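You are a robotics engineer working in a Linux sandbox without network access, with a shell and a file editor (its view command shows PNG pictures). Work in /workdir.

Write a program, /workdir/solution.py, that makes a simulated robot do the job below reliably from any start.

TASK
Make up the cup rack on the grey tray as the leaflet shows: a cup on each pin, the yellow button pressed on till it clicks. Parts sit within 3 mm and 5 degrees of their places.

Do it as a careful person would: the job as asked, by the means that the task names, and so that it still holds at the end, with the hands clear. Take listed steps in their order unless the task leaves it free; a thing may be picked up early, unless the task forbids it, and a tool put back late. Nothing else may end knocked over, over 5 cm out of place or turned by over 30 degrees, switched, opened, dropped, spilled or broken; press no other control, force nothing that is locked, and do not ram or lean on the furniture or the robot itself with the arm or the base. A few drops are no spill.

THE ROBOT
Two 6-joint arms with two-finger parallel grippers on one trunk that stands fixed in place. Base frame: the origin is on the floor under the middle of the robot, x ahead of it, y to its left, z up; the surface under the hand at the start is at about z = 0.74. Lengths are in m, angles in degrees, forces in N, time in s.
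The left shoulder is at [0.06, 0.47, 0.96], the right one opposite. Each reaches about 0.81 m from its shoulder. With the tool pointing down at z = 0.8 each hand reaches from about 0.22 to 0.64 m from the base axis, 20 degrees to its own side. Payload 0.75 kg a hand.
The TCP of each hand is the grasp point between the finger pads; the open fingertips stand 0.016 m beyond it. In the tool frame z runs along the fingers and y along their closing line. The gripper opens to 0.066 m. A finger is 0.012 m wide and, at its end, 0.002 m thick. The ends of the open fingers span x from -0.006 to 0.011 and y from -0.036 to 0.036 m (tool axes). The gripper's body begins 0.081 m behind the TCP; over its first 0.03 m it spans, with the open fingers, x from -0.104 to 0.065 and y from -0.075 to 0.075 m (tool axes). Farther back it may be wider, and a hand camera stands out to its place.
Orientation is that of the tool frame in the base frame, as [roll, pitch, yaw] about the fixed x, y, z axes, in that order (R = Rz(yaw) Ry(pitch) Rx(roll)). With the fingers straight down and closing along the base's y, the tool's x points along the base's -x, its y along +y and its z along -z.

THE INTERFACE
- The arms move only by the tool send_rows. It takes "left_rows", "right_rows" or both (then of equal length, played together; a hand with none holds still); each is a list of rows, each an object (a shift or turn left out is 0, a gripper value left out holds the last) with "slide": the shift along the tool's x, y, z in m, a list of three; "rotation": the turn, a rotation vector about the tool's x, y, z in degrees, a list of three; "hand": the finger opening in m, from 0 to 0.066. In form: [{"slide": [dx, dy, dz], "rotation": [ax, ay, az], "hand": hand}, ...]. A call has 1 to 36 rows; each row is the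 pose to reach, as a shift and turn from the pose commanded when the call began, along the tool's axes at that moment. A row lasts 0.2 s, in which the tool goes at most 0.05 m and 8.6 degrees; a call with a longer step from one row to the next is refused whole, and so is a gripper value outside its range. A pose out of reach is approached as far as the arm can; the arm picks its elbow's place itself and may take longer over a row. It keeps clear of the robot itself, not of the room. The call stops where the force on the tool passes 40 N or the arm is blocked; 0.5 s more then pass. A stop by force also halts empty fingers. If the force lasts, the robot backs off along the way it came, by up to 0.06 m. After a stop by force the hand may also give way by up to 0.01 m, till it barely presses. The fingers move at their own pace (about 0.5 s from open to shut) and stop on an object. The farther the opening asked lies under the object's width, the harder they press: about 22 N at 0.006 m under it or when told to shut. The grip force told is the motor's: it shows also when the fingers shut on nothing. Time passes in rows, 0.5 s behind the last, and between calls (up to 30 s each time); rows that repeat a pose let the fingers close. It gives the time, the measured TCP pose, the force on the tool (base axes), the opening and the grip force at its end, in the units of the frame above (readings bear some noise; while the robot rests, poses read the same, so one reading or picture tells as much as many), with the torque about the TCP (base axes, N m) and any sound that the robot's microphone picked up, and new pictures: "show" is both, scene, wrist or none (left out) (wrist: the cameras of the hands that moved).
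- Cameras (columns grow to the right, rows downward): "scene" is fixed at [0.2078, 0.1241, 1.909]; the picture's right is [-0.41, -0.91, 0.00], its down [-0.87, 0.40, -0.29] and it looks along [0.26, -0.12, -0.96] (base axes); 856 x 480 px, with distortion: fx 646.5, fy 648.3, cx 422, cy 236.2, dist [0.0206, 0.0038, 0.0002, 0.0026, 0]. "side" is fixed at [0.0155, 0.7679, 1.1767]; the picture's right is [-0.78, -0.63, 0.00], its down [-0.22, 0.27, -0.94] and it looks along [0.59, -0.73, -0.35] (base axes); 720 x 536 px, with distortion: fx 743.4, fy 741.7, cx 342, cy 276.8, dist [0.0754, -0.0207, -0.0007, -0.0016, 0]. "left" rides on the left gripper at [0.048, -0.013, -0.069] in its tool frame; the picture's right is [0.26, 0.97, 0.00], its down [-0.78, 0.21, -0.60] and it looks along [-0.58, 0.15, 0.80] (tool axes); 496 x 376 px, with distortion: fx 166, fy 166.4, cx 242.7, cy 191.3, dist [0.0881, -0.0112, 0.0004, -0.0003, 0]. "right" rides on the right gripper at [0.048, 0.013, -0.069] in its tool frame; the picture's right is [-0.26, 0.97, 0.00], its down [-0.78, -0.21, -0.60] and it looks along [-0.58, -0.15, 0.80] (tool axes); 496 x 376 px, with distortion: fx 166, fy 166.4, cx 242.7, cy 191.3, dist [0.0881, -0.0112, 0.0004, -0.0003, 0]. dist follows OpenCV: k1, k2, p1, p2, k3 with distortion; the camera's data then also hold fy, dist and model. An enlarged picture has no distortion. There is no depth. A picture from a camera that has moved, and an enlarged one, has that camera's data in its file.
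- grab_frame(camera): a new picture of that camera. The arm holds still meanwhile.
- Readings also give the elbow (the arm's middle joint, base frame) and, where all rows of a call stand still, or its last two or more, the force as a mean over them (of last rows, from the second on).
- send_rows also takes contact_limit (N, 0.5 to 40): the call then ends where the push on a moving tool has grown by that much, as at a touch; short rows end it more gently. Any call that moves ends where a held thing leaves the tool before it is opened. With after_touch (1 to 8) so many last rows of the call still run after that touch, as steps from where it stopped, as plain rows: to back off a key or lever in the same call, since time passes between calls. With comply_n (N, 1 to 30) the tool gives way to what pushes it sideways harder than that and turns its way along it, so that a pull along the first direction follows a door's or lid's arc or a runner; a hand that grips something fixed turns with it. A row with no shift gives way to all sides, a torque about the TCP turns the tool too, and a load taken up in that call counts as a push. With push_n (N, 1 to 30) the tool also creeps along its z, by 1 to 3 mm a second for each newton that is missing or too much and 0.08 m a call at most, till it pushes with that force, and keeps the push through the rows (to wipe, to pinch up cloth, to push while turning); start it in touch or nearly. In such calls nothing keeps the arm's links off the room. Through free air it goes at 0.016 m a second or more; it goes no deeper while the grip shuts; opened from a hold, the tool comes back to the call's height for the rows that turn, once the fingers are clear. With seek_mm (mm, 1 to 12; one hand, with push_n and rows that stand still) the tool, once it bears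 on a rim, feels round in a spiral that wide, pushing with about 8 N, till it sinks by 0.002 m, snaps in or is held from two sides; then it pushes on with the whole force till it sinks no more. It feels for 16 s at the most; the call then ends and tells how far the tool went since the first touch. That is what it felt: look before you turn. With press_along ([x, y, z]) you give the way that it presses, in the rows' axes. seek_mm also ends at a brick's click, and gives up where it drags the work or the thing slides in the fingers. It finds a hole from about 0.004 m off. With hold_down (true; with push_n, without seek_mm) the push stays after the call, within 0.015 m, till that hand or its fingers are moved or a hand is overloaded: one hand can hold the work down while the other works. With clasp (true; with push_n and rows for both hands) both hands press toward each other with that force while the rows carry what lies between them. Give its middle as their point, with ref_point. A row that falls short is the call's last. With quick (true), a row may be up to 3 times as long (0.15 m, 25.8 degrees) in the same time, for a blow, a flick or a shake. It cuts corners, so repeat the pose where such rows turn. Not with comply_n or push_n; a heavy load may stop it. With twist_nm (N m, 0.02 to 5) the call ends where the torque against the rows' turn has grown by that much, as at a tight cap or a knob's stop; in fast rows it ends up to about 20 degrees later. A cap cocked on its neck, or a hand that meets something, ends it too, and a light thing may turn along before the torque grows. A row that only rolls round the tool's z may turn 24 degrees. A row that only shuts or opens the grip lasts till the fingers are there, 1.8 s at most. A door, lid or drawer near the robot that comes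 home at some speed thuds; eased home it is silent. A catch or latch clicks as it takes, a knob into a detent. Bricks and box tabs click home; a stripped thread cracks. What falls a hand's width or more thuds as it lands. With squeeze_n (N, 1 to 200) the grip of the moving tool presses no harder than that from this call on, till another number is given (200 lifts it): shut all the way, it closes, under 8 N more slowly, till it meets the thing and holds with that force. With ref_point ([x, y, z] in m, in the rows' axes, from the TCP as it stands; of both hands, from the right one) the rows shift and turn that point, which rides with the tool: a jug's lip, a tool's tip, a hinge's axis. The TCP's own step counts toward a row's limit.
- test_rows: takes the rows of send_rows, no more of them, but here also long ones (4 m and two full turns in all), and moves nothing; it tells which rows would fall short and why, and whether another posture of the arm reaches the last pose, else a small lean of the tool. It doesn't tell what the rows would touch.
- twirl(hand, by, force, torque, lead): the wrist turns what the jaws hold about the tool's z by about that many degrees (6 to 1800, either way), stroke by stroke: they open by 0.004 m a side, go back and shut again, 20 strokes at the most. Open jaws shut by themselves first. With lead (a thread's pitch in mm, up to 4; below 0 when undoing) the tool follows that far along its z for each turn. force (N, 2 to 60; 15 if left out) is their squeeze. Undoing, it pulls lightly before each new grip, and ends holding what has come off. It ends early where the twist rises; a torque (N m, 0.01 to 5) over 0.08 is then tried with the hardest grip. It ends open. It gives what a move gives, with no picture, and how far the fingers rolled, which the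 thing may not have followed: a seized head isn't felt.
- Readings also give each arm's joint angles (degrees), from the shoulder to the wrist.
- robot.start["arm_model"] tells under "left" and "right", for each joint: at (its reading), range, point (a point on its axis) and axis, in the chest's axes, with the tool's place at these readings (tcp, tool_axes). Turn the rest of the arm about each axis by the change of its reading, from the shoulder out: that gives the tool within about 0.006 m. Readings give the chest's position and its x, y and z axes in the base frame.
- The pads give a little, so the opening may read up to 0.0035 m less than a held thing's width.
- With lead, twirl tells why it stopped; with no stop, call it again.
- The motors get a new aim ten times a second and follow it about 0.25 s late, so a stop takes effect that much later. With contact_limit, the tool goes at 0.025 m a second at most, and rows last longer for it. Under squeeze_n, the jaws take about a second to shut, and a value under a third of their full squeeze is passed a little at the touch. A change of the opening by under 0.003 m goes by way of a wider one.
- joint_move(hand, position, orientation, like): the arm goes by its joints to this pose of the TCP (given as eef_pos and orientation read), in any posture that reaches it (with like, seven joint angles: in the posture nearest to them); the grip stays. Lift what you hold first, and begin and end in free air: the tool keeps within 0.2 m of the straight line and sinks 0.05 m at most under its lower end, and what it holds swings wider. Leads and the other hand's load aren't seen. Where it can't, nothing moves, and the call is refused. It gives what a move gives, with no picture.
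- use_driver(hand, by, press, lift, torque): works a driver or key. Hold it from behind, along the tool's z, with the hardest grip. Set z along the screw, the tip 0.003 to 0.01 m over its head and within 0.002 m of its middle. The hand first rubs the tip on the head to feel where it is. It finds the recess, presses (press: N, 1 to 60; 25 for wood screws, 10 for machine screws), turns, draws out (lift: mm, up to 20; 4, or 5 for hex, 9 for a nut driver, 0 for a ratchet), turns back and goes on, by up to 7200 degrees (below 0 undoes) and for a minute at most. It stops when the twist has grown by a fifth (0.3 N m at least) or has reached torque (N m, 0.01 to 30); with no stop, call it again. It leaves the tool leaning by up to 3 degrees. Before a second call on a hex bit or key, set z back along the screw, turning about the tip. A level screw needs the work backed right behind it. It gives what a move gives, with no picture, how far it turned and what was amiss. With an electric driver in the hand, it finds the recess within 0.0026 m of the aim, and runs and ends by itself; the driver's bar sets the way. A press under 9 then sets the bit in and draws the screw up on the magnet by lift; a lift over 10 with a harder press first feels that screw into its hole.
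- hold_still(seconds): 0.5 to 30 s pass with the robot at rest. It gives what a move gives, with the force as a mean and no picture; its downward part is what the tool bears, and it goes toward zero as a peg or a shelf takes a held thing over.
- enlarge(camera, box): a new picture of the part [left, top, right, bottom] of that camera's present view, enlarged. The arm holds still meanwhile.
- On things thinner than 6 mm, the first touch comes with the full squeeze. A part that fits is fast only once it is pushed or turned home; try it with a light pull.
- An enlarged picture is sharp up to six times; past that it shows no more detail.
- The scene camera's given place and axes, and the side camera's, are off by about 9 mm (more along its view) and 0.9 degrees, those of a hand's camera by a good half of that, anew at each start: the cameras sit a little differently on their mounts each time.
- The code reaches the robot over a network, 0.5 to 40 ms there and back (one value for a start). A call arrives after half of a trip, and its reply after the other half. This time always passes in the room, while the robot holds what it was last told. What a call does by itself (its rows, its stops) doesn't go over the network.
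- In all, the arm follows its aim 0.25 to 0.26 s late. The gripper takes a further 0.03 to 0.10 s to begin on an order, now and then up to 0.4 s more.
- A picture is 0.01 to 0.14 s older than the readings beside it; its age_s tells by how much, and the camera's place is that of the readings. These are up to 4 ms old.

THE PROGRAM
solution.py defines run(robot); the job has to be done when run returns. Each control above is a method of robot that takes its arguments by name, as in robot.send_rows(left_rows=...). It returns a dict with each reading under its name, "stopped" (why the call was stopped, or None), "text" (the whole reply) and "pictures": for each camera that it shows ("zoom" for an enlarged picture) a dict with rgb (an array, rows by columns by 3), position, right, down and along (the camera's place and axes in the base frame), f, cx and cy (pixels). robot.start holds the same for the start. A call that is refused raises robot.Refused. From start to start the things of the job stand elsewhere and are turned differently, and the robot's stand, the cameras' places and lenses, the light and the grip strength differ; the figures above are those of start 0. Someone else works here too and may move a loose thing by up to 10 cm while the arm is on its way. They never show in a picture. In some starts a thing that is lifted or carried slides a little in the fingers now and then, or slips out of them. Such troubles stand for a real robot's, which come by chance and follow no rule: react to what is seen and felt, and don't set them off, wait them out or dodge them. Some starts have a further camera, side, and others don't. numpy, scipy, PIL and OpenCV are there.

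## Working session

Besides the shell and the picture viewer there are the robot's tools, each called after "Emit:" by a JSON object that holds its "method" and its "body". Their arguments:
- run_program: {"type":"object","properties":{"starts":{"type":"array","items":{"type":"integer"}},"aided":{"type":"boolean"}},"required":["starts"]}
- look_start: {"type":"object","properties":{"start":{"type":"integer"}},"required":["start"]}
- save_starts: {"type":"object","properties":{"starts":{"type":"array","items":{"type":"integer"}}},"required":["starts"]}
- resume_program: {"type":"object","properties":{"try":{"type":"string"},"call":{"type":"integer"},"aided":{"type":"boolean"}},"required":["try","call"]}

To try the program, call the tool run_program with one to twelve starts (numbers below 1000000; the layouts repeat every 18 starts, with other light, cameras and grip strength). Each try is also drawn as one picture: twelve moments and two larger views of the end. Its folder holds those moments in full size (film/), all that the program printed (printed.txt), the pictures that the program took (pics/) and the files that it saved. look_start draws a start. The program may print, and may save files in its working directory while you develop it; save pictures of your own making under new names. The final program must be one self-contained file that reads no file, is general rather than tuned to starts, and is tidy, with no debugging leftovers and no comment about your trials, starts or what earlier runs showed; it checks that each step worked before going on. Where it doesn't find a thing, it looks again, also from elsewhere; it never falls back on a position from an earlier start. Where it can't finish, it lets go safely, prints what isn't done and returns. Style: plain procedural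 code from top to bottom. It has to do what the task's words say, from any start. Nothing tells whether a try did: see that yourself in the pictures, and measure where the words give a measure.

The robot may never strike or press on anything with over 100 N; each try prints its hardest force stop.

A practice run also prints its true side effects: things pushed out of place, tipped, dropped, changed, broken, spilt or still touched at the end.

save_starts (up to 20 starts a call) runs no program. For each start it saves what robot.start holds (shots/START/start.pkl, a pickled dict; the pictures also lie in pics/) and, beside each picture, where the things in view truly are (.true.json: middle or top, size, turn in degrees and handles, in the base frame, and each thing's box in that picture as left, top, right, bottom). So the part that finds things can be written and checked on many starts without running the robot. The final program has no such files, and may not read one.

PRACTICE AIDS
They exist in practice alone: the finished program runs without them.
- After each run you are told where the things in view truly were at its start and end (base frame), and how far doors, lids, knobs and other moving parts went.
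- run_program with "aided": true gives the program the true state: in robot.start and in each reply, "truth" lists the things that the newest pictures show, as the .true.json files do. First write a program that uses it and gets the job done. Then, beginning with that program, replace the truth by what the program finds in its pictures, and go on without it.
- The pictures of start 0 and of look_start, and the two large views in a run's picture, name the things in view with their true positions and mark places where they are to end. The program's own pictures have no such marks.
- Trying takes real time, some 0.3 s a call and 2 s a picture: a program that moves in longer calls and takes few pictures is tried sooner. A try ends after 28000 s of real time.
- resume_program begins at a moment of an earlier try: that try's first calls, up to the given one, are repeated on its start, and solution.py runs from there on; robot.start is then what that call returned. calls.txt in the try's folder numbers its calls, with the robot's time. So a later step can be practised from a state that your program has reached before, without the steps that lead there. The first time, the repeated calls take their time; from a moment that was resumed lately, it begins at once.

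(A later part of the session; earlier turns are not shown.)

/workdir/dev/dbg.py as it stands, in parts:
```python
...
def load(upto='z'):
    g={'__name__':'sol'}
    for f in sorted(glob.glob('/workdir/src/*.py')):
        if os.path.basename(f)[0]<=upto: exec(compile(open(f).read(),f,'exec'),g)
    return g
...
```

```bash
cd /workdir; cat src/j_job.py; cat dev/harness.py dev/tlog.py dev/sum.sh dev/act.py
```

```text
# ---------------------------------------------------------------- the job

RELAY_COST = 5


def table_spots(name):
    """Free places on the table, between the two arms, as seats; the roomiest near the middle come first."""
    spots = np.array([(x, y, TABLE) for x in np.arange(0.27, 0.48, 0.04) for y in np.arange(-0.2, 0.21, 0.04)])
    room = gap(spots[:, None] + np.outer((0.015, 0.06), UP), [name], 0.06)
    order = np.argsort(length(spots - (0.35, 0, TABLE)) - 5 * room)
    return [(None, pose(spot)) for spot in spots[order[room[order] > 0.04]]]


def cheapest(plans):
    return min([{"cost": np.inf}, *plans], key=itemgetter("cost"))


def plan_relay(names, relays, goals):
    """The first of two moves that take one of some like parts to a goal."""
    tolls = [RELAY_COST + plan_round(names[0], seat_pose(relay), goals)["cost"] for relay in relays]
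    return cheapest(plan_round(name, where(name), relays, tolls) for name in names)


def plan_righting(name):
    """The move that stands a fallen part up, or else one that lays it so that the next move can."""
    kind, spots = BODIES[name]["kind"], table_spots(name)
    goals = spots[:36:3]
    if kind == "pin":
        goals = [seat for seat in seats(kind) * (undone()[0] == kind) + sockets() if not lost(seat[0]) and not sitter(seat)]
    best = plan_round(name, where(name), goals)
    if best["cost"] < RELAY_COST + 7:
        return best
    frames = [laid(kind, frame[:3, 3], azimuth, PARTS[kind]["lies"])
              for _, frame in spots[:24:6] for azimuth in range(0, 360, 45)]
    relays = [(None, frame) for frame in frames if gap(corners_of(name, raised(frame, 0.01))[None], [name])[0] > 0.02]
    return cheapest([best, plan_relay([name], relays, goals)])


def plan_clearing():
    """A move to a free place for a cup that would be hard to get at behind the full rack, if there is one."""
    add_body("full rack", "full rack", pose(), "tray")
    cups = [name for name in named("cup") if not lost(name) and not fallen(name) and not BODIES[name]["parent"]]
    hard = [name for name in cups if plan_round(name, where(name), [(None, where(name))])["cost"] > 8 and SETBACKS[name] < 2]
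    del BODIES["full rack"]
    return cheapest(plan_round(name, where(name), table_spots(name)[:3]) for name in hard)


def plan_next(kind):
    """The move that fills the outermost empty seat; where no hand reaches both ends, the first half of it."""
    order = seats(kind)
    if kind == "pin" and not any(map(sitter, order)):
        best = plan_clearing()
        if "hand" in best:
            SETBACKS[best["name"]] += 1
            return best
    first = next(number for number, seat in enumerate(order) if not sitter(seat))
    goal, later = order[first], order[first + 1:]
    loose = [name for name in named(kind) if not lost(name) and not fallen(name) and name not in map(sitter, order)]
    passing = [sitter(seat) for seat in later if kind == "pin" and sitter(seat)]
    best = cheapest(plan_round(name, where(name), [goal]) for name in loose + passing)
    if best["cost"] < RELAY_COST + 2 or not loose:
        return best
    relays = [seat for seat in later[::-1] if not sitter(seat)][:2] if kind == "pin" else table_spots(loose[0])[:4]
    return cheapest([best, plan_relay(loose, relays, [goal])])


def mount_bar(robot):
    """Sets the bar into the cradles; where it lies too far off to be lifted, it is first drawn nearer."""
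    seat = seats("bar")[0]
    if (where("bar")[:3, 1] @ where("tray")[:3, 1]) < 0:
        attach("bar", None, where("bar") @ pose(axes=turn("z", 180)))
    plan = plan_bar(where("bar"), seat_pose(seat))
    if plan["cost"] > 6 and SETBACKS["slides"] < 3:
        slide = plan_slide(seat_pose(seat), plan["cost"] - 1.5)
        if "end" in slide:
            SETBACKS["slides"] += 1
            return slide_bar(robot, slide)
    return try_plan(robot, dict(plan, seat=seat))


def try_plan(robot, plan):
    """Carries a plan out; one that fails is dearer the next time."""
    if "hand" not in plan:
        return False
    if move_part(robot, plan, plan["seat"]):
        return True
    SETBACKS.update([(plan["name"], plan["hand"]), (plan["name"], plan["hand"], plan["lean"])])
    return False


def undone():
    """The kinds of part that are not all in their places, in the leaflet's order."""
    return [kind for kind in PARTS if sum(bool(sitter(seat)) for seat in seats(kind)) < len(named(kind))]


def next_step(robot):
    """Does the next thing that is due, with fallen parts first where they are in reach; tells whether it worked."""
    kind = undone()[0]
    if lost("tray"):
        return False
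    plan = cheapest(plan_righting(name) for name in standing() if fallen(name))
    if plan["cost"] < 20:
        return try_plan(robot, plan)
    if kind == "bar":
        return not lost("bar") and mount_bar(robot)
    return try_plan(robot, cheapest([plan, plan_next(kind)]))


def run(robot):
    set_up_arms(robot)
    set_up_things(robot)
    look_from_above(robot)
    for hand in HANDS:
        any(look_with_hand(robot, hand, swing) for swing in (-42, -20, -60, 0))
    failures = 0
    for _ in range(60):
        survey(robot)
        if not undone() or failures > 6:
            break
        failures = 0 if next_step(robot) else failures + 1
    for hand in HANDS:
        park(robot, hand)
    for kind in undone():
        print(f"Not done: {len(named(kind)) - sum(bool(sitter(seat)) for seat in seats(kind))} x {kind} not in place.")

# ======== development harness (not part of the final program)
import pickle as _pk, time as _tm, copy as _cp, os as _os, traceback as _tb
np.set_printoptions(precision=1,suppress=True,linewidth=220)
_T=open('trace.txt','w'); _S=[]; _N={'pic':0,'loc':0,'call':0}; _os.makedirs('ov',exist_ok=True); _t0=_tm.time()
def say(*a): print('[%d c%d %.0fs]'%(_N['loc'],_N['call'],_tm.time()-_t0),*a,file=_T,flush=True)
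def _six(T): s=untwist(T); return np.r_[s[:3]*1e3,np.degrees(s[3:])]
def _overlay(view,names,s=1.5):
    im=np.clip(view['image'][:,:,::-1]*1.5,0,255).astype('u1'); im=cv2.resize(im,None,fx=s,fy=s,interpolation=cv2.INTER_CUBIC); im=cv2.copyMakeBorder(im,0,max(0,570-len(im)),0,0,0)[:570]
    for n in names:
        rows=samples(view,n)
        if not len(rows): continue
        _,px,nr,sg=in_image(view,inverse(where(view['camera']))@where(n),rows); off,cl=find_edges(view,px,nr,sg,1.5)
        for p,o,c in zip(px,off,cl):
            x,y=np.round((p+.5)*s-.5).astype(int); im[max(y,0):y+2,max(x,0):x+2]=(0,255,0) if c>.2 and abs(o)<1 else (0,200,255) if c>.2 else (0,0,255)
    return im
_mv=make_view
def make_view(picture,camera):
    v=_mv(picture,camera); _N['pic']+=1; v['id']=_N['pic']
    _pk.dump((dict(picture,rgb=cv2.imencode('.png',picture['rgb'],[16,1])[1]),camera),open('ov/p%03d.pkl'%v['id'],'wb')); return v
_loc=locate
def locate(views,names,free,*a,**k):
    _N['loc']+=1; _S.append((_N['loc'],_cp.deepcopy(BODIES),_cp.deepcopy(ARMS),[v['id'] for v in views],names,free,a,k)); b=next(iter(free)); P=BODIES[b]['pose']
    m,left=_loc(views,names,free,*a,**k); _S[-1]+=({n:BODIES[n]['pose'] for n in free},)
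    say('  locate',b,'%.2f'%overall(m),'step',_six(inverse(P)@BODIES[b]['pose']),'sd',np.sqrt(np.diag(left))*np.r_[[1e3]*3,[57.3]*3],' '.join('%s:%d/%.1f'%(n,*q) for n,q in m.items()))
    return m,left
class _Robot:
    def __init__(s,r): s._r=r
    def __getattr__(s,n):
        f=getattr(s._r,n)
        if n in('start','Refused'): return f
        def call(**k):
            r=f(**k); _N['call']+=1
            if n not in('grab_frame','enlarge') and not(_N.get('quiet') and not r['stopped']):
                h=k.get('hand') or ('left' if 'left_rows' in k else 'right'); opt={a:b for a,b in k.items() if a[-4:]!='rows'}
                if n=='send_rows': opt['n']=len(k[h+'_rows'])
                if n=='joint_move': opt={}
                extra=[l for l in r['text'].split('\n') if l.split(':')[0] not in r and l.strip()]
                say('   ',n,h[0],opt,'t%.0f'%r['time'],np.array(r[h+'_eef_pos'])*1e3,'F',r[h+'_wrist_force'],'w%.1f'%(r[h+'_grip_width']*1e3),r[h+'_grip_force'],(r['stopped'] or '')[:150],{a:b for a,b in r.items() if a not in s._r.start and 'mean force' not in a and 'allow a turn' not in a and 'stop' not in a} or '',extra or '')
            return r
        return call
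_F=[]; _fo=follow
def follow(robot,hand,path,*a,**k):
    arm=ARMS[hand]; b=(arm['joints'],arm['way'],arm['lag']); r=_fo(robot,hand,path,*a,**k); G=true_pose(hand,path[-1]); P=BODIES[arm['holds']]['pose'][:3,3] if arm['holds'] else np.zeros(3)
    _F.append((hand,b,path[-1],arm['joints'],arm_joints(hand,arm['aim']),arm['way'],arm['holds'],k.get('free',True),r,arm['bears'],READING[hand+'_wrist_force']))
    say('      err',(carry(where(hand),P)-carry(G,P))*1e3,'dq',(arm['joints']-path[-1])*10,'q',arm['joints'].round(0),'way',arm['way'].astype(int)); return r
def _wrap(name,before=None,after=None):
    f=globals().get(name)
    if f is None: return
    def w(*a,**k):
        if before: say('>>',name,before(*a,**k))
        r=f(*a,**k)
        if after: say('<<',name,after(r,*a,**k))
        return r
    globals()[name]=w
def _plan(p): return ' '.join('%s=%s'%(k,('%.1f'%v if isinstance(v,float) else v)) for k,v in p.items() if k in('name','hand','cost','lean','height','turn'))+(' seat %s %s'%(p['seat'][0],p['seat'][1][:3,3]*1e3) if 'seat' in p else '')
_wrap('try_plan',lambda r,p:_plan(p),lambda x,r,p:(x,p.get('name')))
_wrap('slide_bar',lambda r,p:_plan(p),lambda x,r,p:(x,_six(inverse(p['end'])@where('bar'))))
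_wrap('approach',None,lambda x,*a:x); _wrap('pick',None,lambda x,*a:bool(x)); _wrap('press',None,lambda x,*a:(x,SOUNDS))
_wrap('centre',None,lambda x,*a:x)
_sl=see_load
def see_load(hand,views):
    n=ARMS[hand]['holds']; P=BODIES[n]['pose']; r=_sl(hand,views); d=_six(inverse(P)@BODIES[n]['pose'])
    if not r or abs(d[2])>2.5 or np.abs(d[3:5]).max()>5: say('<< SLID',n,r,d[:5])
    return r
_wrap('travel',None,lambda x,r,h,*a:(x,h))
_wrap('lower',None,lambda x,r,h,seat:(x,_six(inverse(seat_pose(seat))@where(ARMS[h]['holds']))[:5]))
_wrap('off_seat',None,lambda x,n,seat:'%s %.1f %s'%(n,x*1e3,_six(inverse(seat_pose(seat))@where(n))[:5]))
_wrap('look_with_hand',None,lambda x,r,h,s:(x,h,s))
_wrap('find',None,lambda x,v,n,f:(n,'lost' if lost(n) else where(n)[:2,3]*1e3))
_wrap('changed_places',None,lambda x,v:np.array(x)[:,:2].tolist() if x else x)
def _att(T): return '%s az %.0f tilt %.0f'%(T[:3,3]*1e3,heading(T[:3,2]),tilt(T))
_tp=try_pose
def try_pose(v,n,f,th):
    r=_tp(v,n,f,th)
    if th: say('<< try_pose',n,'%.2f'%r[0],_att(r[1]),'from',_att(f))
    return r
_tr=trim
def trim(robot,hand,point,target,within):
    c=_N['call']; e=length((carry(where(hand),point)-target)[:2]); _N['quiet']=1; _tr(robot,hand,point,target,within); _N['quiet']=0
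    if _N['call']>c: say('      trim %.1f -> %.1f in %d'%(e*1e3,length((carry(where(hand),point)-target)[:2])*1e3,_N['call']-c),'z %.1f'%((carry(where(hand),point)-target)[2]*1e3))
_wrap('plumb',None,lambda x,r,h,seat:'lean %.1f'%tilt(inverse(seat_pose(seat))@where(ARMS[h]['holds'])))
_fit=fit; _L={}
def fit(views,names,*a,**k):
    r=_fit(views,names,*a,**k); _L['m']=r[0]; return r
_sh=shows; _SH=[]
def shows(view,name,*a):
    r=_sh(view,name,*a); _SH.append('%s:%d/%.2f%s'%(name,*_L['m'][name],'' if r else '!!')); return r
_lfa=look_from_above
def look_from_above(robot):
    _SH.clear(); v=_lfa(robot); _N['loc']+=1; _S.append((_N['loc'],_cp.deepcopy(BODIES),_cp.deepcopy(ARMS),[v['id']],[n for n in standing() if n!='stand'],{},(),{},{}))
    say('== survey',' '.join(_SH),'LOST',[n for n in BODIES if lost(n)]); return v
_run=run
def run(robot):
    try: _run(_Robot(robot))
    except Exception: say(_tb.format_exc()); raise
    finally: _pk.dump(_S,open('states.pkl','wb')); _pk.dump((BODIES,ARMS,_F),open('end.pkl','wb'))
_TL=[]
def _tlog(tag,hand,name,seat):
    if 'truth' in READING and seat[0]:
        _TL.append(dict(tag=tag,loc=_N['loc'],hand=hand,name=name,est=where(name),seat=seat_pose(seat),cam=where(hand+' camera'),truth=READING['truth'],on=seat[0]))
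        _pk.dump(_TL,open('tlog.pkl','wb'))
_lo=look_over
def look_over(robot,hand,seat):
    r=_lo(robot,hand,seat); r and _tlog('look',hand,ARMS[hand]['holds'],seat); return r
_is=is_seated
def is_seated(robot,hand,name,seat):
    r=_is(robot,hand,name,seat); _tlog('rest',hand,name,seat); return r
#!/bin/sh
# one line per step
grep "try_plan\|<< lower\|<< approach F\|travel (F\|centre F\|slide_bar\|LOST \['\|<< press\|SLID\|stopped in\|out of reach" /workdir/runs/$1/trace.txt | sed -E 's/== survey.*LOST/LOST/; s/array//; s/ +send_rows.*(stopped in row [0-9]+|out of reach)(.{0,40}).*/\1\2/; s/np.True_/True/; s/cost=//; s/hand=//; s/name=//; s/height=/h/; s/lean=/l/; s/ turn=[-0-9.]+//; s/  +/ /g' | awk '/>> /{printf "\n%s %s ",$1,$2} {sub(/^\[[0-9]+ c[0-9]+ [0-9]+s\] (<<|>>)? ?(try_plan )?/,""); printf "%s | ", $0}' | cut -c1-${2:-260}; echo
# per step: wall seconds of the calls from the first 'centre True' to the next survey
import re,sys,glob
for run in sys.argv[2:]:
  for f in sorted(glob.glob('/workdir/runs/%s*/trace.txt'%run)):
    print(f.split('/')[-2]); out=None; last=0; lt=0
    for l in open(f):
        m=re.match(r'\[(\d+) c(\d+) (\d+)s\]\s*(.*)',l)
        if not m: continue
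        w=int(m[3]); s=m[4]
        if s.startswith('>> try_plan') and 'name=' in s:
            name=re.search(r'hand=(\w)\w+ name=(\w+ ?\d?) .*lean=(\S+) seat (\w+ ?\d?)',s).groups(); out=None
        if s.startswith('<< centre True') and out is None: out=[]
        if out is not None:
            if s.startswith('send_rows'):
                n=int(re.search(r"'n': (\d+)",s)[1]); out.append(('S' if "'squeeze_n': 1," in s else '')+'%d/%d'%(w-last,n))
            if s.startswith('trim'): out.append('t%d/%s'%(w-last,s.split()[5]))
            if s.startswith('== survey'):
                if name[1].startswith(sys.argv[1]) and name[3][:4]!='None': print('  ',*name,' '.join(out),'!!'*('!!' in s))
                out=None
        last=w
```

```bash
cd /workdir; for r in 227 233 240; do echo "=== $r"; sh dev/sum.sh 053_start$r 300 | sed -E 's/lower \(True, \(\[[^]]*\]\)\)/L/g'; cat runs/053_start$r/printed.txt | tail -5; done; python3 dev/act.py cup 053 | cut -c1-220
```

```text
=== 227

[6 c16 slide_bar 10.6 right bar h10 | slide_bar (True, ([26.6, 20.4, 0. , 0. , 0. , 0.6])) | 
[10 c34 slide_bar 8.5 right bar h10 | slide_bar (True, ([-2.8, 16.5, -0. , -0. , -0. , -2.5])) | 
[14 c52 7.0 right bar h10 l20 seat tray [ 0. 0. 20.] | [17 c66 248s]stopped in row 7 (right hand): the held thing left the t | travel (False, 'right') | (False, 'bar') | 
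[18 c75 7.4 right bar h10 l28 seat tray [ 0. 0. 20.] | L | (True, 'bar') | 
[29 c109 9.2 right button h10 l41 seat tray [-46.2 105. 18. ] | L | press (True, ['snap']) | (True, 'button') | 
[40 c149 0.1 right pin 3 h88 l20 seat bar [ 0. -140. 1.] | L | (True, 'pin 3') | 
[57 c198 0.5 right pin 5 h88 l20 seat bar [ 0. -70. 1.] | L | (True, 'pin 5') | 
[74 c259 0.5 right pin 2 h88 l20 seat bar [0. 0. 1.] | L | (True, 'pin 2') | 
[89 c295 1.1 right pin 4 h88 l33 seat bar [ 0. 140. 1.] | SLID pin 4 True [-0.1 0.5 -4.1 0.3 0.1] | L | SLID pin 4 True [ 1.8 2.2 2.7 1.1 -0.9] | (True, 'pin 4') | 
[112 c382 0.5 right pin 1 h88 l20 seat bar [ 0. 70. 1.] | L | (True, 'pin 1') | 
[127 c426 0.8 right cup 5 h56 l27 seat pin 3 [ 0. 0. 58.] | L | (True, 'cup 5') | 
[142 c471 5.8 left cup 2 h56 l20 seat None [350. 0. 740.] | L | (True, 'cup 2') | 
[153 c504 0.6 right cup 2 h56 l20 seat pin 5 [ 0. 0. 58.] | L | (True, 'cup 2') | LOST ['cup 2', 'pin 3', 'pin 4', 'cup 5'] | 
[181 c576 0.1 right pin 5 h88 l20 seat bar [ 0. -140. 1.] | approach False | (False, 'pin 5') | LOST ['tray', 'bar', 'button', 'pin 1', 'pin 2', 'pin 5'] | LOST ['tray', 'bar', 'button', 'pin 1', 'pin 2', 'pin 5'] | LOST ['tray', 'bar', 'button', 'pin 1', 'pin 2', 'pin 5'] | LOST ['tray', 'bar', 'bu

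Not done: 2 x pin not in place.
Not done: 5 x cup not in place.
=== 233

[6 c16 slide_bar 10.2 left bar h10 | slide_bar (True, ([-3.6, -4.8, 0. , 0. , -0. , 3.2])) | 
[11 c34 10.9 left bar h10 l28 seat tray [ 0. 0. 20.] | SLID bar True [-0.8 0.7 -1.1 10.4 1.6] | SLID bar False [-0. -0. 0. -0. -0.] | centre False | SLID bar False [-0. -0. 0. -0. -0.] | centre False | lower (False, ([28.2, 21.5, 74.6, -2. , -1.7])) | SLID bar False [-0. -0. 0. -0. -0.] | lower (Tru
[28 c72 11.6 left bar h10 l28 seat tray [ 0. 0. 20.] | SLID bar True [-0.8 1.4 -2.5 10.3 1.3] | SLID bar False [-0. -0. 0. -0. -0.] | centre False | SLID bar False [-0. -0. 0. -0. -0.] | centre False | lower (False, ([23.2, 16.9, 75.5, -1.5, -1.3])) | SLID bar False [-0. -0. 0. -0. -0.] | lower (Tru
[45 c111 11.4 left bar h10 l35 seat tray [ 0. 0. 20.] | SLID bar True [-0.3 1.5 -1.6 9.9 0.6] | SLID bar False [ 0. 0. 0. 0. -0.] | centre False | SLID bar False [ 0. 0. 0. 0. -0.] | centre False | lower (False, ([19.5, 13.2, 75.7, -0.8, -1. ])) | SLID bar False [ 0. 0. 0. 0. -0.] | lower (True, ([ 
[62 c149 11.0 left bar h10 l20 seat tray [ 0. 0. 20.] | SLID bar True [ 0.4 4.8 0.5 9.1 -0.2] | [65 c165 467s]stopped in row 9 (left hand): the held thing left the to | travel (False, 'left') | (False, 'bar') | 
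[66 c173 inf seat tray [ 0. 0. 20.] | (False, None) | 
[67 c176 inf seat tray [ 0. 0. 20.] | (False, None) | 
[68 c179 inf seat tray [ 0. 0. 20.] | (False, None) | 

Not done: 1 x bar not in place.
Not done: 1 x button not in place.
Not done: 5 x pin not in place.
Not done: 5 x cup not in place.
=== 240
LOST ['cup 4', 'cup 5'] | LOST ['cup 5'] | 
[7 c19 slide_bar 25.9 right bar h10 | slide_bar (True, ([11.8, -3. , 0. , 0. , 0. , -6.1])) | 
[11 c37 slide_bar 26.4 right bar h10 | slide_bar (True, ([ 4.6, -1.8, -0. , -0. , -0. , -3.9])) | 
[15 c54 25.0 right bar h10 l35 seat tray [ 0. 0. 20.] | [18 c67 189s]stopped in row 10 (right hand): the force on the tool pas | travel (False, 'right') | L | (True, 'bar') | 
[27 c91 2.9 right button h10 l20 seat tray [-46.2 105. 18. ] | L | press (True, ['snap']) | (True, 'button') | 
[38 c128 0.1 right pin 3 h88 l20 seat bar [ 0. -140. 1.] | L | (True, 'pin 3') | 
[57 c163 0.5 right pin 5 h88 l20 seat bar [ 0. -70. 1.] | L | (True, 'pin 5') | 
[82 c210 0.5 right pin 2 h88 l20 seat bar [0. 0. 1.] | L | (True, 'pin 2') | 
[105 c255 2.4 right pin 1 h88 l37 seat bar [ 0. 140. 1.] | L | (True, 'pin 1') | 
[148 c356 0.9 right pin 4 h88 l27 seat bar [ 0. 70. 1.] | L | (True, 'pin 4') | 
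[175 c396 0.1 right cup 4 h56 l20 seat pin 3 [ 0. 0. 58.] | approach False | (False, 'cup 4') | 
[184 c407 0.1 right cup 5 h56 l20 seat pin 3 [ 0. 0. 58.] | L | (True, 'cup 5') | LOST ['pin 1', 'pin 3', 'cup 5'] | 
[209 c476 0.1 right pin 5 h88 l20 seat bar [ 0. -140. 1.] | approach False | (False, 'pin 5') | LOST ['pin 2'] | 
[238 c517 0.4 right pin 4 h88 l20 seat bar [ 0. -140. 1.] | [242 c529 1371s]stopped in row 25 (right hand): the force on the tool pas | travel (False, 'right') | SLID pin 4 True [ 19.1 9.4 20.8 7.1 -13.2] | [245 c532 1378s]stopped in row 7 (right hand): the force on the tool pas | travel (False, 'ri
[305 c657 14.3 right cup 5 h37 l-44 seat None [270. 160. 740.] | approach False | (False, 'cup 5') | 
[313 c671 15.8 right cup 5 h37 l-41 seat None [270. 160. 740.] | approach False | (False, 'cup 5') | 
[315 c680 16.8 left cup 5 h56 l85 seat None [270. -84. 762.5] | approach False | (False, 'cup 5') | 
[317 c689 17.1 right cup 5 h37 l-47 seat None [270. 160. 740.] | approach False | (False, 'cup 5') | 
[319 c698 18.8 left cup 5 h56 l91 seat None [238.9 -71.1 762.5] | approach False | (False, 'cup 5') | 

Not done: 4 x pin not in place.
Not done: 5 x cup not in place.
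053_start227
   r cup 5 27 pin 3 3/5 3/5 t2/1 3/5 t7/3 S2/2 S3/2 1/2 1/2 3/10 6/30 
   r cup 2 20 pin 5 2/5 3/5 4/5 S3/2 t5/2 S3/2 7/2 4/2 11/11 42/34 !!
053_start228
   l cup 1 20 pin 5 2/5 4/5 t2/1 6/5 t1/1 S2/2 S3/2 2/2 2/2 2/11 6/33 
   r cup 2 20 pin 3 2/7 4/5 4/5 t2/1 S2/2 S2/2 3/2 1/2 3/11 6/34 
   l cup 4 12 pin 2 1/5 3/6 5/5 S3/2 S4/2 2/2 1/2 2/10 6/36 1/1 
   l cup 3 33 pin 4 2/6 3/6 t1/1 2/5 t2/1 S3/2 t10/5 S3/2 1/2 1/2 1/10 4/36 1/8 
   l cup 5 20 pin 1 1/5 3/6 t3/2 2/5 S3/2 S3/2 1/2 0/2 2/10 4/36 1/3 
053_start229
   r cup 1 20 pin 3 1/5 3/5 t2/2 3/5 t2/2 S2/2 S2/2 1/2 1/2 1/11 3/30 
   r cup 4 20 pin 5 2/5 2/5 t4/3 3/5 S4/2 t5/2 S5/2 2/2 1/2 2/10 7/34 
   l cup 3 41 pin 2 2/5 2/6 4/5 S4/2 S2/2 2/2 0/2 3/8 7/36 2/9 
   l cup 2 20 pin 4 3/6 4/5 t2/1 4/5 t2/1 S2/2 S3/2 3/2 1/2 2/10 6/36 1/1 
   l cup 5 27 pin 1 1/5 2/6 t2/1 4/5 S2/2 t5/2 S2/2 1/2 1/2 1/8 4/36 2/6 
053_start231
   r cup 3 20 pin 5 2/5 3/5 2/5 S2/2 S2/2 1/2 0/2 2/11 3/30 
   r cup 2 20 pin 3 1/5 2/5 t9/6 1/6 t2/2 S2/2 S1/2 1/2 1/2 2/10 4/34 
   l cup 1 44 pin 4 1/6 2/6 t1/1 3/5 t5/3 S8/2 t17/7 t8/2 S6/2 2/2 2/2 1/8 6/36 2/9 
   l cup 4 20 pin 2 1/6 2/5 t1/1 5/5 t2/1 t3/1 S3/2 t13/5 S3/2 2/2 2/2 2/10 7/36 1/1 
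   l cup 5 33 pin 1 3/5 3/6 5/5 S3/2 S3/2 2/2 2/2 2/8 7/36 2/5 
053_start232
   r cup 4 20 pin 3 1/5 3/5 t4/3 3/5 S2/2 t4/3 S1/2 1/2 0/2 2/11 4/30 
   r cup 2 20 pin 5 1/5 2/5 t2/2 2/5 t3/3 S1/2 S1/2 1/2 1/2 1/10 4/34 
   r cup 5 20 pin 2 1/5 2/5 t3/3 2/5 S2/2 S2/2 1/2 0/2 2/11 4/33 
   l cup 1 37 pin 4 2/5 3/6 2/5 1/2 t5/2 S4/2 S3/2 2/2 1/2 2/8 7/36 2/10 
   l cup 3 27 pin 1 3/8 3/5 t8/3 3/5 t1/1 S2/2 S2/2 2/2 1/2 3/10 7/36 1/4 
053_start233
053_start240
   r cup 5 20 pin 3 1/5 2/5 t2/1 4/5 t1/1 S3/2 S4/2 3/2 3/2 10/11 30/30 !!
053_start241
   r cup 4 20 pin 5 2/5 1/5 t1/1 3/5 S2/2 S2/2 1/2 1/2 1/11 4/30 
   r cup 5 20 pin 3 1/5 2/5 2/5 t3/2 S1/2 S1/2 1/2 1/2 1/11 4/34 
   l cup 1 44 pin 4 2/6 4/5 1/3 3/5 2/5 t1/1 2/2 t1/1 3/5 4/6 t3/2 6/5 t6/2 t5/1 S1/2 S2/2 1/2 1/2 2/8 5/36 3/9 
   l cup 2 27 pin 2 2/5 3/5 t5/2 5/6 t9/4 S2/2 t1/1 S1/2 2/2 1/2 2/10 7/36 1/5 
   l cup 3 27 pin 1 2/5 4/5 t3/1 5/5 t19/8 S2/2 S3/2 3/2 1/2 2/10 6/36 
```

```bash
cd /workdir; python3 - <<'E'
import pickle,numpy as np
L=pickle.load(open('runs/053_start227/tlog.pkl','rb'))
print(len(L)); e=L[-3]
for k,v in e.items():
    if k!='truth': print(k,v)
for t in e['truth']: print(t)
E
sed -n 1,200p dev/e4.py; cat dev/jit.py; cat dev/res.py
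```

```text
56
tag look
loc 166
hand right
name cup 2
est [[ 0.99991404 -0.0111018  -0.00697541  0.49459772]
 [ 0.0109227   0.99962252 -0.02520933 -0.17202541]
 [ 0.00725264  0.02513097  0.99965786  0.82324958]
 [ 0.          0.          0.          1.        ]]
seat [[ 9.99941893e-01 -1.07801190e-02 -4.46475501e-10  4.95570651e-01]
 [ 1.07801190e-02  9.99941893e-01 -6.49372918e-09 -1.72792356e-01]
 [ 5.16452731e-10  6.48853879e-09  1.00000000e+00  8.18999994e-01]
 [ 0.00000000e+00  0.00000000e+00  0.00000000e+00  1.00000000e+00]]
cam [[-0.90218894  0.30521507  0.30479317  0.4665967 ]
 [ 0.42138889  0.47274213  0.7739162  -0.24238687]
 [ 0.09212231  0.82665509 -0.55511696  0.93255124]
 [ 0.          0.          0.          1.        ]]
on pin 5
{'name': 'rack bar', 'centre': [0.488, -0.09, 0.769], 'size': [0.34, 0.04, 0.018], 'yaw': -90.0, 'tilt': 0, 'foot_top_z': [0.76, 0.778]}
{'name': 'mandrel pin', 'centre': [0.488, -0.23, 0.832], 'size': [0.03, 0.03, 0.143], 'yaw': -64.0, 'tilt': 0, 'foot_top_z': [0.761, 0.904]}
{'name': 'trimmed cup', 'centre': [0.41, 0.164, 0.784], 'size': [0.046, 0.046, 0.088], 'yaw': 54.0, 'tilt': 0, 'foot_top_z': [0.74, 0.828]}
{'name': 'mandrel pin', 'centre': [0.488, -0.09, 0.832], 'size': [0.03, 0.03, 0.143], 'yaw': -82.0, 'tilt': 0, 'foot_top_z': [0.761, 0.904]}
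{'name': 'trimmed cup', 'centre': [0.487, -0.229, 0.863], 'size': [0.046, 0.046, 0.088], 'yaw': -143.0, 'tilt': 0, 'foot_top_z': [0.819, 0.907]}
{'name': 'mandrel pin', 'centre': [0.488, -0.021, 0.832], 'size': [0.03, 0.03, 0.143], 'yaw': -31.0, 'tilt': 0, 'foot_top_z': [0.761, 0.904]}
{'name': 'trimmed cup', 'centre': [0.483, 0.284, 0.784], 'size': [0.046, 0.046, 0.088], 'yaw': -164.0, 'tilt': 0, 'foot_top_z': [0.74, 0.828]}
{'name': 'mandrel pin', 'centre': [0.488, -0.16, 0.833], 'size': [0.03, 0.03, 0.143], 'yaw': -69.0, 'tilt': 0, 'foot_top_z': [0.761, 0.904]}
{'name': 'trimmed cup', 'centre': [0.408, 0.257, 0.784], 'size': [0.046, 0.046, 0.088], 'yaw': 8.0, 'tilt': 0, 'foot_top_z': [0.74, 0.828]}
{'name': 'mandrel pin', 'centre': [0.488, 0.05, 0.832], 'size': [0.03, 0.03, 0.143], 'yaw': -53.0, 'tilt': 0, 'foot_top_z': [0.761, 0.904]}
{'name': 'trimmed cup', 'centre': [0.486, -0.161, 0.868], 'size': [0.046, 0.046, 0.088], 'yaw': 33.0, 'tilt': 1, 'foot_top_z': [0.823, 0.912]}
{'name': 'lot button', 'centre': [0.442, 0.015, 0.766], 'size': [0.026, 0.026, 0.016], 'yaw': -17.0, 'tilt': 0, 'foot_top_z': [0.758, 0.774]}
{'name': 'grey set-up tray', 'centre': [0.488, -0.09, 0.761], 'size': [0.37, 0.13, 0.042], 'yaw': -90.0, 'tilt': 0, 'foot_top_z': [0.74, 0.782]}
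{'name': 'pin block', 'centre': [0.508, -0.363, 0.755], 'size': [0.104, 0.164, 0.03], 'yaw': -76.0, 'tilt': 0, 'foot_top_z': [0.74, 0.77]}
{'name': 'leaflet', 'centre': [0.792, -0.135, 0.873], 'size': [0.42, 0.193, 0.265], 'yaw': -90.0, 'tilt': 0, 'foot_top_z': [0.74, 1.005]}
{'name': 'brown mailer right front ear', 'centre': [0.376, 0.825, 0.741], 'handles': [[0.38, 0.806, 0.741]], 'moves': 'turns', 'axis': [-1.0, 0.0, 0.0], 'pivot': [0.374, 0.85, 0.741], 'now': -0.0, 'shut_open': [90.0, 0.0]}
def run(robot):
    restore(robot,'046_start222',174); hand='left'; seat=('pin 4',pose((0,0,58*MM))); name='cup 5'; arm=ARMS[hand]
    def show(l):
        T=truth(robot); p=[t for t in T if t['name'][0]=='m'][-1]; c=[t for t in T if t['name'][0]=='t'][-1]
        note(l,'pin',p['tilt'],np.array(p['centre'])*1e3-(537,49,832),'cup',c['tilt'],np.array(c['centre'])*1e3-(537,49,863),'est',(middle_of(name)[:3,3]-seat_pose(seat)[:3,3])*1e3-(0,0,44),'calls',_N['call'])
    for k in range(12):
        plumb(robot,hand,seat); w=set_grip(robot,hand,0,squeeze_n=1); show('plumbed')
        set_grip(robot,hand,w+4*MM); set_grip(robot,hand,55*MM,squeeze_n=200)
        if shaking(robot)>2.5: return note('SHAKES')
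        attach(name,None,seat_pose(seat)); set_grip(robot,hand,0); attach(name,hand); see_load(hand,hand_views(robot,hand))
        glide(robot,hand,over_seat(hand,seat,95*MM),0.01); glide(robot,hand,shifted(over_seat(hand,seat,110*MM),RANDOM.normal(size=3)*(.006,.006,.003)),0.01)
        if not lower(robot,hand,seat): return note('no lower')
import pickle, json, time
def restore(robot,r,number):
    S=pickle.load(open('/workdir/runs/%s/states.pkl'%r,'rb')); e=[s for s in S if s[0]==number][0]
    BODIES.update(e[1]); ARMS.update(e[2])
    for n,p in e[-1].items(): BODIES[n]['pose']=p
    READING.update(robot.start)
def truth(robot):
    r=robot.grab_frame(camera='scene')
    return sorted([t for t in r['truth'] if t['name'] in('mandrel pin','rack bar','grey set-up tray') or t['name']=='trimmed cup' and t['centre'][2]>.8],key=lambda t:(t['name'],t['centre'][1]))
def note(*a): say('##',*a)
def watch(robot,label,n=1,dt=0):
    for k in range(n):
        t0=time.time(); dt and take(robot.hold_still(seconds=dt)); w=time.time()-t0; T=truth(robot)
        note(label,'%.1f w%.1f'%(READING['time'],w),*['%s%.0f,%.0f,%.0f/%s/%.0f'%(t['name'][0],*(np.array(t['centre'])*1e3)[:3]%100,t.get('tilt'),t['yaw']) for t in T if t['name'][0]!='t' or abs(t['centre'][1]-where('pin 4')[1,3])<.03])
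    return w
def shaking(robot):
    t0=time.time(); take(robot.hold_still(seconds=1)); return time.time()-t0
import pickle, json
def run(robot):
    cases=json.load(open('/workdir/dev/case.json')); r,number=cases[:2]; drop=cases[2] if len(cases)>2 else None
    S=pickle.load(open('/workdir/runs/%s/states.pkl'%r,'rb')); e=[s for s in S if s[0]==number][0]
    BODIES.update(e[1]); ARMS.update(e[2])
    for a in ARMS.values(): a.setdefault('aim known',False); a.setdefault('camera found',True)
    for n,p in e[-1].items(): BODIES[n]['pose']=p
    good=[s for s in S if s[0]<=number and s[5]=={} and all(b['pose'][2,3]>-1 and (b['kind'] not in ROUND or b['pose'][2,2]>.9) for b in s[1].values())][-1]
    p,c=pickle.load(open('/workdir/runs/%s/ov/p%03d.pkl'%(r,good[3][0]),'rb')); p['rgb']=cv2.imdecode(p['rgb'],1); LAST_SEEN['image']=make_view(p,c)['image']
    take(robot.hold_still(seconds=0.5))
    if drop:
        fo=follow; todo=list(drop)
        def dropping(robot,hand,path,*a,**k):
            if not (todo and ARMS[hand]['holds'] and len(path)==3 and 'width' in k): return fo(robot,hand,path,*a,**k)
            share=todo.pop(0)
            if share is None: return fo(robot,hand,path,*a,**k)
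            stops=np.array([ARMS[hand]['joints'],*path]); n=int(share); mid=stops[n]+(share-n)*(stops[n+1]-stops[n])
            fo(robot,hand,list(path[:n])+[mid],*a,**k); say('>> try_plan DROP at',where(ARMS[hand]['holds'])[:3,3]*1e3); set_grip(robot,hand,OPEN); set_grip(robot,hand,0); return False
        globals()['follow']=dropping
    failures=0
    for _ in range(int(open('/workdir/dev/steps').read())):
        survey(robot)
        if not undone() or failures>3: break
        failures=0 if next_step(robot) else failures+1
    for hand in HANDS: park(robot,hand)
    print(undone())
```

```bash
cd /workdir; grep -n "PARTS = " -A22 src/*.py | cut -c1-200; awk '/>> try_plan.*name=cup 2.*seat pin 5/{f=1} f{print} /LOST \[.cup 2/{if(f) exit}' runs/053_start227/trace.txt | tail -42 | cut -c1-230
```

```text
src/g_plan.py:107:PARTS = {"bar": dict(zip(FIGURES, (40, 18, (10,), 56, 15, 32, 22, 1.5, 6.5, 5, 90))),
src/g_plan.py-108-         "button": dict(zip(FIGURES, (26, 16, (10, 6), 46, 13, 40, 9, 0.7, 0, 0, 90))),
src/g_plan.py-109-         "pin": dict(zip(FIGURES, (16, 143, (88, 100, 112, 122), 36, 9, 50, 17, 0.6, 0.6, -1, 95.6))),
src/g_plan.py-110-         "cup": dict(zip(FIGURES, (40, 88, (56, 76, 37), 58, 9, 40, 85, 1.0, 0.3, -2, 92)))}
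src/g_plan.py-111-SETBACKS = Counter()
src/g_plan.py-112-
src/g_plan.py-113-
src/g_plan.py-114-def pad(kind):
src/g_plan.py-115-    """The point between the fingers that is brought to a part's axis."""
src/g_plan.py-116-    return pose(np.array([3.4, 0, PARTS[kind]["pad"]]) * MM)
src/g_plan.py-117-
src/g_plan.py-118-
src/g_plan.py-119-def grip_pose(kind, axes, height):
src/g_plan.py-120-    """The hand's pose in the frame of a part."""
src/g_plan.py-121-    return pose(height * MM * UP, axes) @ inverse(pad(kind))
src/g_plan.py-122-
src/g_plan.py-123-
src/g_plan.py-124-def stand_off(kind, height):
src/g_plan.py-125-    """The hand's step back along its fingers to where it is well clear of a part."""
src/g_plan.py-126-    return pose((0, 0, -(PARTS[kind]["top"] - height + 38) * MM))
src/g_plan.py-127-
src/g_plan.py-128-
src/g_plan.py-129-def reach_costs(hand, frames):
[156 c517 989s] << travel (True, 'right')
[157 c519 992s]   locate cup 2 0.83 step [-0.3  0.1  0.5  0.4  0.   0. ] sd [0.1 0.1 0.2 0.2 0.1 1.5] cup 2:192/0.8
[158 c519 992s]   locate right 0.77 step [ 0.1 -0.5  0.4 -0.1 -0.   0.1] sd [1.  1.1 0.5 0.1 0.1 0.2] tray:349/0.9 bar:185/0.9 button:114/0.7 pin 1:71/0.8 pin 2:81/0.7 cup 4:9/0.5 pin 5:317/0.8 cup 5:30/0.4
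[158 c520 994s]     send_rows r {'n': 3} t778 [ 486.5 -159.2  972.9] F [2.1, 0.7, 3.8] w42.1 32.9   
[158 c520 994s]       err [-1.   2.2  0.2] dq [ 2.7 -1.6  2.7  0.1 -3.9 -2.5] q [ 33.  27.  70.  10.  71. -51.] way [ 1  1  1  1 -1 -1]
[159 c522 996s]   locate cup 2 0.84 step [ 0.  0. -0. -0. -0.  0.] sd [0.1 0.1 0.1 0.2 0.1 1.5] cup 2:201/0.9
[160 c522 996s]   locate right 0.77 step [-0.1 -0.1 -0.4 -0.1  0.   0.1] sd [0.9 1.  0.4 0.1 0.1 0.2] tray:344/0.9 bar:179/0.9 button:113/0.7 pin 1:32/0.8 pin 2:22/0.6 cup 4:6/0.5 pin 5:279/0.7 cup 5:31/0.4
[160 c523 997s]     send_rows r {'n': 2} t779 [ 486.5 -159.4  963.5] F [2.6, 1.7, 3.2] w42.1 32.9   
[160 c523 997s]       err [-1.2  1.8 -0.9] dq [ 2.7  2.2 -2.2 -0.9  1.7 -0.8] q [ 33.  27.  71.  10.  70. -51.] way [-1  1  1  1 -1 -1]
[160 c524 998s]       trim 2.2 -> 0.0 in 1 z -1.4
[160 c524 998s] << centre True
[160 c525 1000s]     send_rows r {'n': 5} t781 [ 487.6 -161.2  950.9] F [0.4, 1.7, 3.9] w42.1 32.9   
[160 c525 1000s]       err [0.2 0.3 1.5] dq [-0.9  1.1 -4.6  2.1  4.7 -1.5] q [ 32.  27.  73.  10.  68. -52.] way [-1  1  1  1 -1 -1]
[160 c526 1003s]     send_rows r {'n': 5} t783 [ 486.7 -162.1  915.3] F [-0.4, 1.5, 2.4] w42.1 33.3   
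[160 c526 1003s]       err [ 0.3 -0.6 -0.2] dq [-1.6 -0.7  2.1  2.2 -1.8 -1.5] q [ 32.  29.  78.  11.  62. -54.] way [-1  1  1  1 -1 -1]
[161 c528 1005s]   locate cup 2 0.76 step [ 0.   0.1  0.   0.  -0.1 -0. ] sd [0.1 0.1 0.1 0.2 0.1 1.5] cup 2:231/0.8
[162 c528 1005s]   locate right 0.82 step [ 0.5 -0.3  0.3 -0.1 -0.   0.1] sd [1.  1.  0.5 0.2 0.1 0.3] tray:209/0.9 bar:116/0.9 button:78/0.7 pin 1:14/0.7 pin 4:11/0.8 pin 5:62/0.7 cup 5:56/0.8
[162 c529 1009s]     send_rows r {'n': 5} t785 [ 485.5 -161.5  883. ] F [2.2, 1.6, 2.6] w42.1 33.2   
[162 c529 1009s]       err [ 0.2 -0.9  0.8] dq [-0.4 -2.7  3.2 -0.9 -2.6  2.8] q [ 32.  31.  81.  12.  57. -55.] way [ 1  1  1  1 -1 -1]
[163 c531 1011s]   locate cup 2 0.72 step [ 0.1  0.   0.1  0.1 -0.1  0. ] sd [0.1 0.2 0.1 0.1 0.1 1.5] cup 2:303/0.7
[164 c531 1011s]   locate right 0.75 step [-0.1  0.  -0.1  0.  -0.   0. ] sd [0.9 1.  0.4 0.1 0.1 0.3] tray:179/0.9 bar:90/0.9 pin 1:81/0.5 pin 2:37/0.6 pin 4:8/0.9 pin 5:14/0.6 cup 5:80/0.7
[164 c531 1011s] << off_seat cup 2 7.2 [ 0.2 -0.6  7.1  0.1 -0.4]
[164 c531 1011s] << lower (True, array([ 0.2, -0.6,  7.1,  0.1, -0.4]))
[164 c532 1014s]     send_rows r {'squeeze_n': 1, 'n': 2} t786 [ 484.5 -161.6  880.3] F [2.8, 1.7, 1.5] w42.8 3.3   
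[165 c534 1017s]   locate cup 2 0.70 step [ 0.3  1.3 -0.1  1.5 -0.3 -0. ] sd [0.1 0.2 0.1 0.1 0.1 1.5] cup 2:303/0.7
[166 c534 1017s]   locate right 0.77 step [-0.1  0.1  0.1  0.   0.   0. ] sd [0.8 0.9 0.3 0.1 0.1 0.2] tray:179/0.9 bar:80/0.8 pin 1:118/0.6 pin 2:42/0.8 pin 4:25/0.9 pin 5:15/0.5 cup 5:80/0.8
[166 c536 1022s]       trim 1.5 -> 0.5 in 2 z 58.9
[167 c538 1024s]   locate cup 2 0.72 step [-0. -0.  0.  0. -0. -0.] sd [0.1 0.2 0.1 0.1 0.1 1.5] cup 2:305/0.7
[168 c538 1024s]   locate right 0.77 step [-0.1  0.  -0.2 -0.   0.  -0. ] sd [0.8 0.9 0.3 0.1 0.1 0.2] tray:173/0.9 bar:89/0.9 pin 1:96/0.6 pin 2:42/0.8 pin 4:12/0.8 pin 5:15/0.5 cup 5:75/0.7
[168 c538 1024s] << plumb lean 1.9
[168 c539 1027s]     send_rows r {'squeeze_n': 1, 'n': 2} t790 [ 486.  -161.4  879.8] F [0.9, 0.9, 0.3] w42.8 3.3   
[168 c540 1034s]     send_rows r {'n': 2} t791 [ 486.6 -164.   879.8] F [-3.5, -2.7, 1.9] w50.0 0.0   
[168 c541 1038s]     send_rows r {'squeeze_n': 200, 'n': 2} t792 [ 484.8 -162.7  879.5] F [-7.0, -4.1, -0.4] w54.7 0.1   
[168 c542 1049s]     send_rows r {'n': 11} t795 [ 480.2 -188.5  946. ] F [2.9, 3.3, -3.8] w54.7 0.1   
[168 c542 1049s]       err [-1.3 -1.6  0.8] dq [-0.4 -0.3 -2.3 -2.5  8.5 -0.6] q [ 30.  24.  79.  11.  67. -55.] way [-1 -1 -1 -1  1  1]
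[169 c544 1053s]   locate right 0.49 step [ 2.1 -0.4 -0.5 -0.2 -0.   0.3] sd [0.7 0.8 0.5 0.1 0.1 0.2] tray:310/0.8 bar:138/0.7 button:22/0.6 pin 1:96/0.6 pin 2:92/0.1 cup 2:248/0.4 cup 3:17/0.5 pin 4:74/0.4 pin 5:24/0.4 cup 5:143
[170 c544 1056s]   locate right 0.48 step [ 5.  -6.   4.2 -1.9 -0.6  1.1] sd [0.9 1.  0.7 0.2 0.1 0.3] tray:319/0.8 bar:128/0.8 button:22/0.5 pin 1:83/0.5 pin 2:94/0.2 cup 2:231/0.3 cup 3:12/0.5 pin 4:70/0.5 pin 5:13/0.4 cup 5:139
[170 c544 1056s] << try_plan (True, 'cup 2')
[170 c545 1098s]     send_rows r {'n': 34} t807 [ 129.  -740.9 1076.5] F [2.7, -5.7, 1.9] w54.7 0.0   
[170 c545 1098s]       err [1.1 2.5 6.5] dq [  0.1 -11.5  -1.3   4.9   0.5  -1.1] q [-73. -22. 109.  -4.  82.  -0.] way [-1 -1  1 -1  1  1]
[170 c545 1098s] << travel (True, 'right')
[171 c548 1103s] == survey tray:168/0.58 leaflet:167/0.82 block:82/0.88 cup 1:28/0.95 cup 3:29/0.92 cup 4:25/0.88 cup 2:76/0.32!! cup 5:78/0.29!! pin 1:100/0.77 pin 2:105/0.59 pin 3:108/0.30!! pin 4:104/0.18!! pin 5:104/0.43 butto
```

```bash
cd /workdir; cat > dev/t40.py <<'E'
import pickle,numpy as np,glob,sys
np.set_printoptions(precision=1,suppress=True,linewidth=220)
for f in sorted(glob.glob('/workdir/runs/%s*/tlog.pkl'%sys.argv[1])):
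    L=pickle.load(open(f,'rb')); print(f.split('/')[-2])
    for i,e in enumerate(L):
        if not e['name'].startswith('cup'): continue
        T=e['truth']; tray=[t for t in T if t['name'].startswith('grey') or t['name']=='rack bar']
        pins=[t for t in T if t['name']=='mandrel pin']; cups=[t for t in T if t['name']=='trimmed cup']
        s=e['seat'][:3,3]
        if not pins or not cups: continue
        p=min(pins,key=lambda t:np.linalg.norm(np.array(t['centre'][:2])-s[:2]))
        c=min(cups,key=lambda t:np.linalg.norm(np.array(t['centre'][:2])-s[:2]))
        rest=[r for r in L[i:] if r['tag']=='rest']
        last=i+1<len(L) and L[i+1]['tag']=='rest'
        if not last and len(sys.argv)<3: continue
        mid=e['est'][:3,3]+.044*e['est'][:3,2]
        # true seat: from the bar
        bar=[t for t in T if t['name']=='rack bar']
        d=np.array(c['centre'])-np.array(p['centre']); d[2]=c['centre'][2]-.863
        look=e['cam'][:3,3]-s; look[2]=0; look/=np.linalg.norm(look); side=np.cross((0,0,1),look)
        est=mid-s-(0,0,.044)
        print('  ',e['tag'],e['loc'],e['hand'][0],e['name'],'pin tilt',p['tilt'],'z%.0f'%(p['centre'][2]*1e3),'cup tilt',c['tilt'],'true',d*1e3,'est',est*1e3,'est tilt %.1f'%np.degrees(np.arccos(e['est'][2,2])),'err(toward cam,side,z)',np.array([(d-est)@look,(d-est)@side,(d-est)[2]])*1e3)
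E
python3 dev/t40.py 053
```

```text
053_start227
   look 140 r cup 5 pin tilt 0 z832 cup tilt 1 true [-1.  1.  6.] est [0.5 1.  4.7] est tilt 0.6 err(toward cam,side,z) [ 1.5 -0.4  1.3]
   look 168 r cup 2 pin tilt 0 z832 cup tilt 2 true [ 0. -1.  5.] est [ 0.4 -0.   4.2] est tilt 1.9 err(toward cam,side,z) [ 1.1 -0.   0.8]
053_start228
   look 182 l cup 1 pin tilt 0 z832 cup tilt 0 true [-1.  1.  6.] est [0.2 0.7 5.1] est tilt 0.1 err(toward cam,side,z) [1.2 0.2 0.9]
   look 197 r cup 2 pin tilt 0 z832 cup tilt 0 true [-2. -1.  5.] est [-0.1  0.1  4.1] est tilt 0.2 err(toward cam,side,z) [2.2 0.1 0.9]
   look 212 l cup 4 pin tilt 0 z833 cup tilt 0 true [-1.  1.  8.] est [-0.4  0.5  6.8] est tilt 0.1 err(toward cam,side,z) [0.7 0.3 1.2]
   look 229 l cup 3 pin tilt 1 z833 cup tilt 2 true [-1.  1.  3.] est [-0.  -0.1  2.8] est tilt 1.7 err(toward cam,side,z) [1.5 0.1 0.2]
   look 244 l cup 5 pin tilt 0 z832 cup tilt 1 true [-1.  1.  9.] est [-0.1  0.3  8.9] est tilt 0.6 err(toward cam,side,z) [1.1 0.2 0.1]
053_start229
   look 145 r cup 1 pin tilt 0 z832 cup tilt 0 true [-2. -1.  6.] est [-0.1 -0.3  4.6] est tilt 0.1 err(toward cam,side,z) [2.  0.  1.4]
   look 173 r cup 4 pin tilt 1 z833 cup tilt 2 true [ 0. -2.  5.] est [ 0.6 -0.4  4.1] est tilt 1.4 err(toward cam,side,z) [ 1.7 -0.   0.9]
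   look 188 l cup 3 pin tilt 0 z832 cup tilt 0 true [-1.  1.  8.] est [0.5 0.1 7.9] est tilt 0.6 err(toward cam,side,z) [1.7 0.4 0.1]
   look 203 l cup 2 pin tilt 0 z832 cup tilt 0 true [-1.  2.  3.] est [-0.2  0.5  1.4] est tilt 0.1 err(toward cam,side,z) [ 1.5 -0.8  1.6]
   look 220 l cup 5 pin tilt 0 z833 cup tilt 1 true [-1.  1.  0.] est [-0.5 -0.2  0.2] est tilt 0.5 err(toward cam,side,z) [ 1.3 -0.3 -0.2]
053_start231
   look 124 r cup 3 pin tilt 0 z832 cup tilt 0 true [-2.  0.  6.] est [-0.3 -0.3  5.3] est tilt 0.2 err(toward cam,side,z) [ 1.6 -0.8  0.7]
   look 151 r cup 2 pin tilt 0 z832 cup tilt 0 true [-1. -1.  6.] est [-0.6  0.5  4.8] est tilt 0.4 err(toward cam,side,z) [1.6 0.1 1.2]
   look 171 l cup 1 pin tilt 1 z833 cup tilt 1 true [-1. -1.  0.] est [ 0.1 -0.7  0. ] est tilt 0.8 err(toward cam,side,z) [ 0.6  0.9 -0. ]
   look 188 l cup 4 pin tilt 0 z832 cup tilt 1 true [-1.  0.  3.] est [-0.7  0.2  1.4] est tilt 1.2 err(toward cam,side,z) [0.2 0.4 1.6]
   look 203 l cup 5 pin tilt 0 z833 cup tilt 1 true [-1.  1.  4.] est [ 0.2 -0.1  3.3] est tilt 0.3 err(toward cam,side,z) [1.6 0.2 0.7]
053_start232
   look 116 r cup 4 pin tilt 0 z832 cup tilt 1 true [ 0. -1.  5.] est [ 0.1 -0.6  4.1] est tilt 0.8 err(toward cam,side,z) [0.2 0.3 0.9]
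   look 131 r cup 2 pin tilt 0 z832 cup tilt 0 true [ 1. -1.  4.] est [ 0.3 -0.1  3.7] est tilt 0.2 err(toward cam,side,z) [0.6 1.  0.3]
   look 157 r cup 5 pin tilt 0 z833 cup tilt 0 true [-1. -1.  6.] est [-0.9  0.1  5. ] est tilt 0.1 err(toward cam,side,z) [1.  0.3 1. ]
   look 172 l cup 1 pin tilt 0 z833 cup tilt 1 true [-1.  2.  5.] est [0.  0.6 5.2] est tilt 1.3 err(toward cam,side,z) [ 1.7 -0.2 -0.2]
   look 187 l cup 3 pin tilt 0 z832 cup tilt 0 true [0. 1. 5.] est [0.9 0.1 3.3] est tilt 0.7 err(toward cam,side,z) [ 1.3 -0.   1.7]
053_start240
   look 193 r cup 5 pin tilt 0 z833 cup tilt 1 true [-2. -1. 39.] est [-0.  -0.4 38.6] est tilt 0.6 err(toward cam,side,z) [ 2.1 -0.1  0.4]
   rest 199 r cup 5 pin tilt 8 z834 cup tilt 7 true [ 5. -1.  2.] est [-0.  0. -0.] est tilt 0.0 err(toward cam,side,z) [-4.3  2.7  2. ]
053_start241
   look 118 r cup 4 pin tilt 0 z833 cup tilt 0 true [-2. -1.  5.] est [ 0.  -0.   4.3] est tilt 0.2 err(toward cam,side,z) [2.2 0.3 0.7]
   look 152 r cup 5 pin tilt 0 z832 cup tilt 1 true [-1. -1.  5.] est [-0.9  0.1  4. ] est tilt 0.4 err(toward cam,side,z) [1.  0.3 1. ]
   look 175 l cup 1 pin tilt 0 z832 cup tilt 0 true [1. 1. 6.] est [1.3 0.1 6. ] est tilt 0.7 err(toward cam,side,z) [ 0.9 -0.4  0. ]
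   look 192 l cup 2 pin tilt 0 z832 cup tilt 1 true [0. 1. 3.] est [ 0.7 -0.4  2.7] est tilt 1.2 err(toward cam,side,z) [ 1.5 -0.5  0.3]
   look 207 l cup 3 pin tilt 0 z833 cup tilt 1 true [-1.  1.  4.] est [0.1 0.9 2.1] est tilt 0.8 err(toward cam,side,z) [0.9 0.6 1.9]
```

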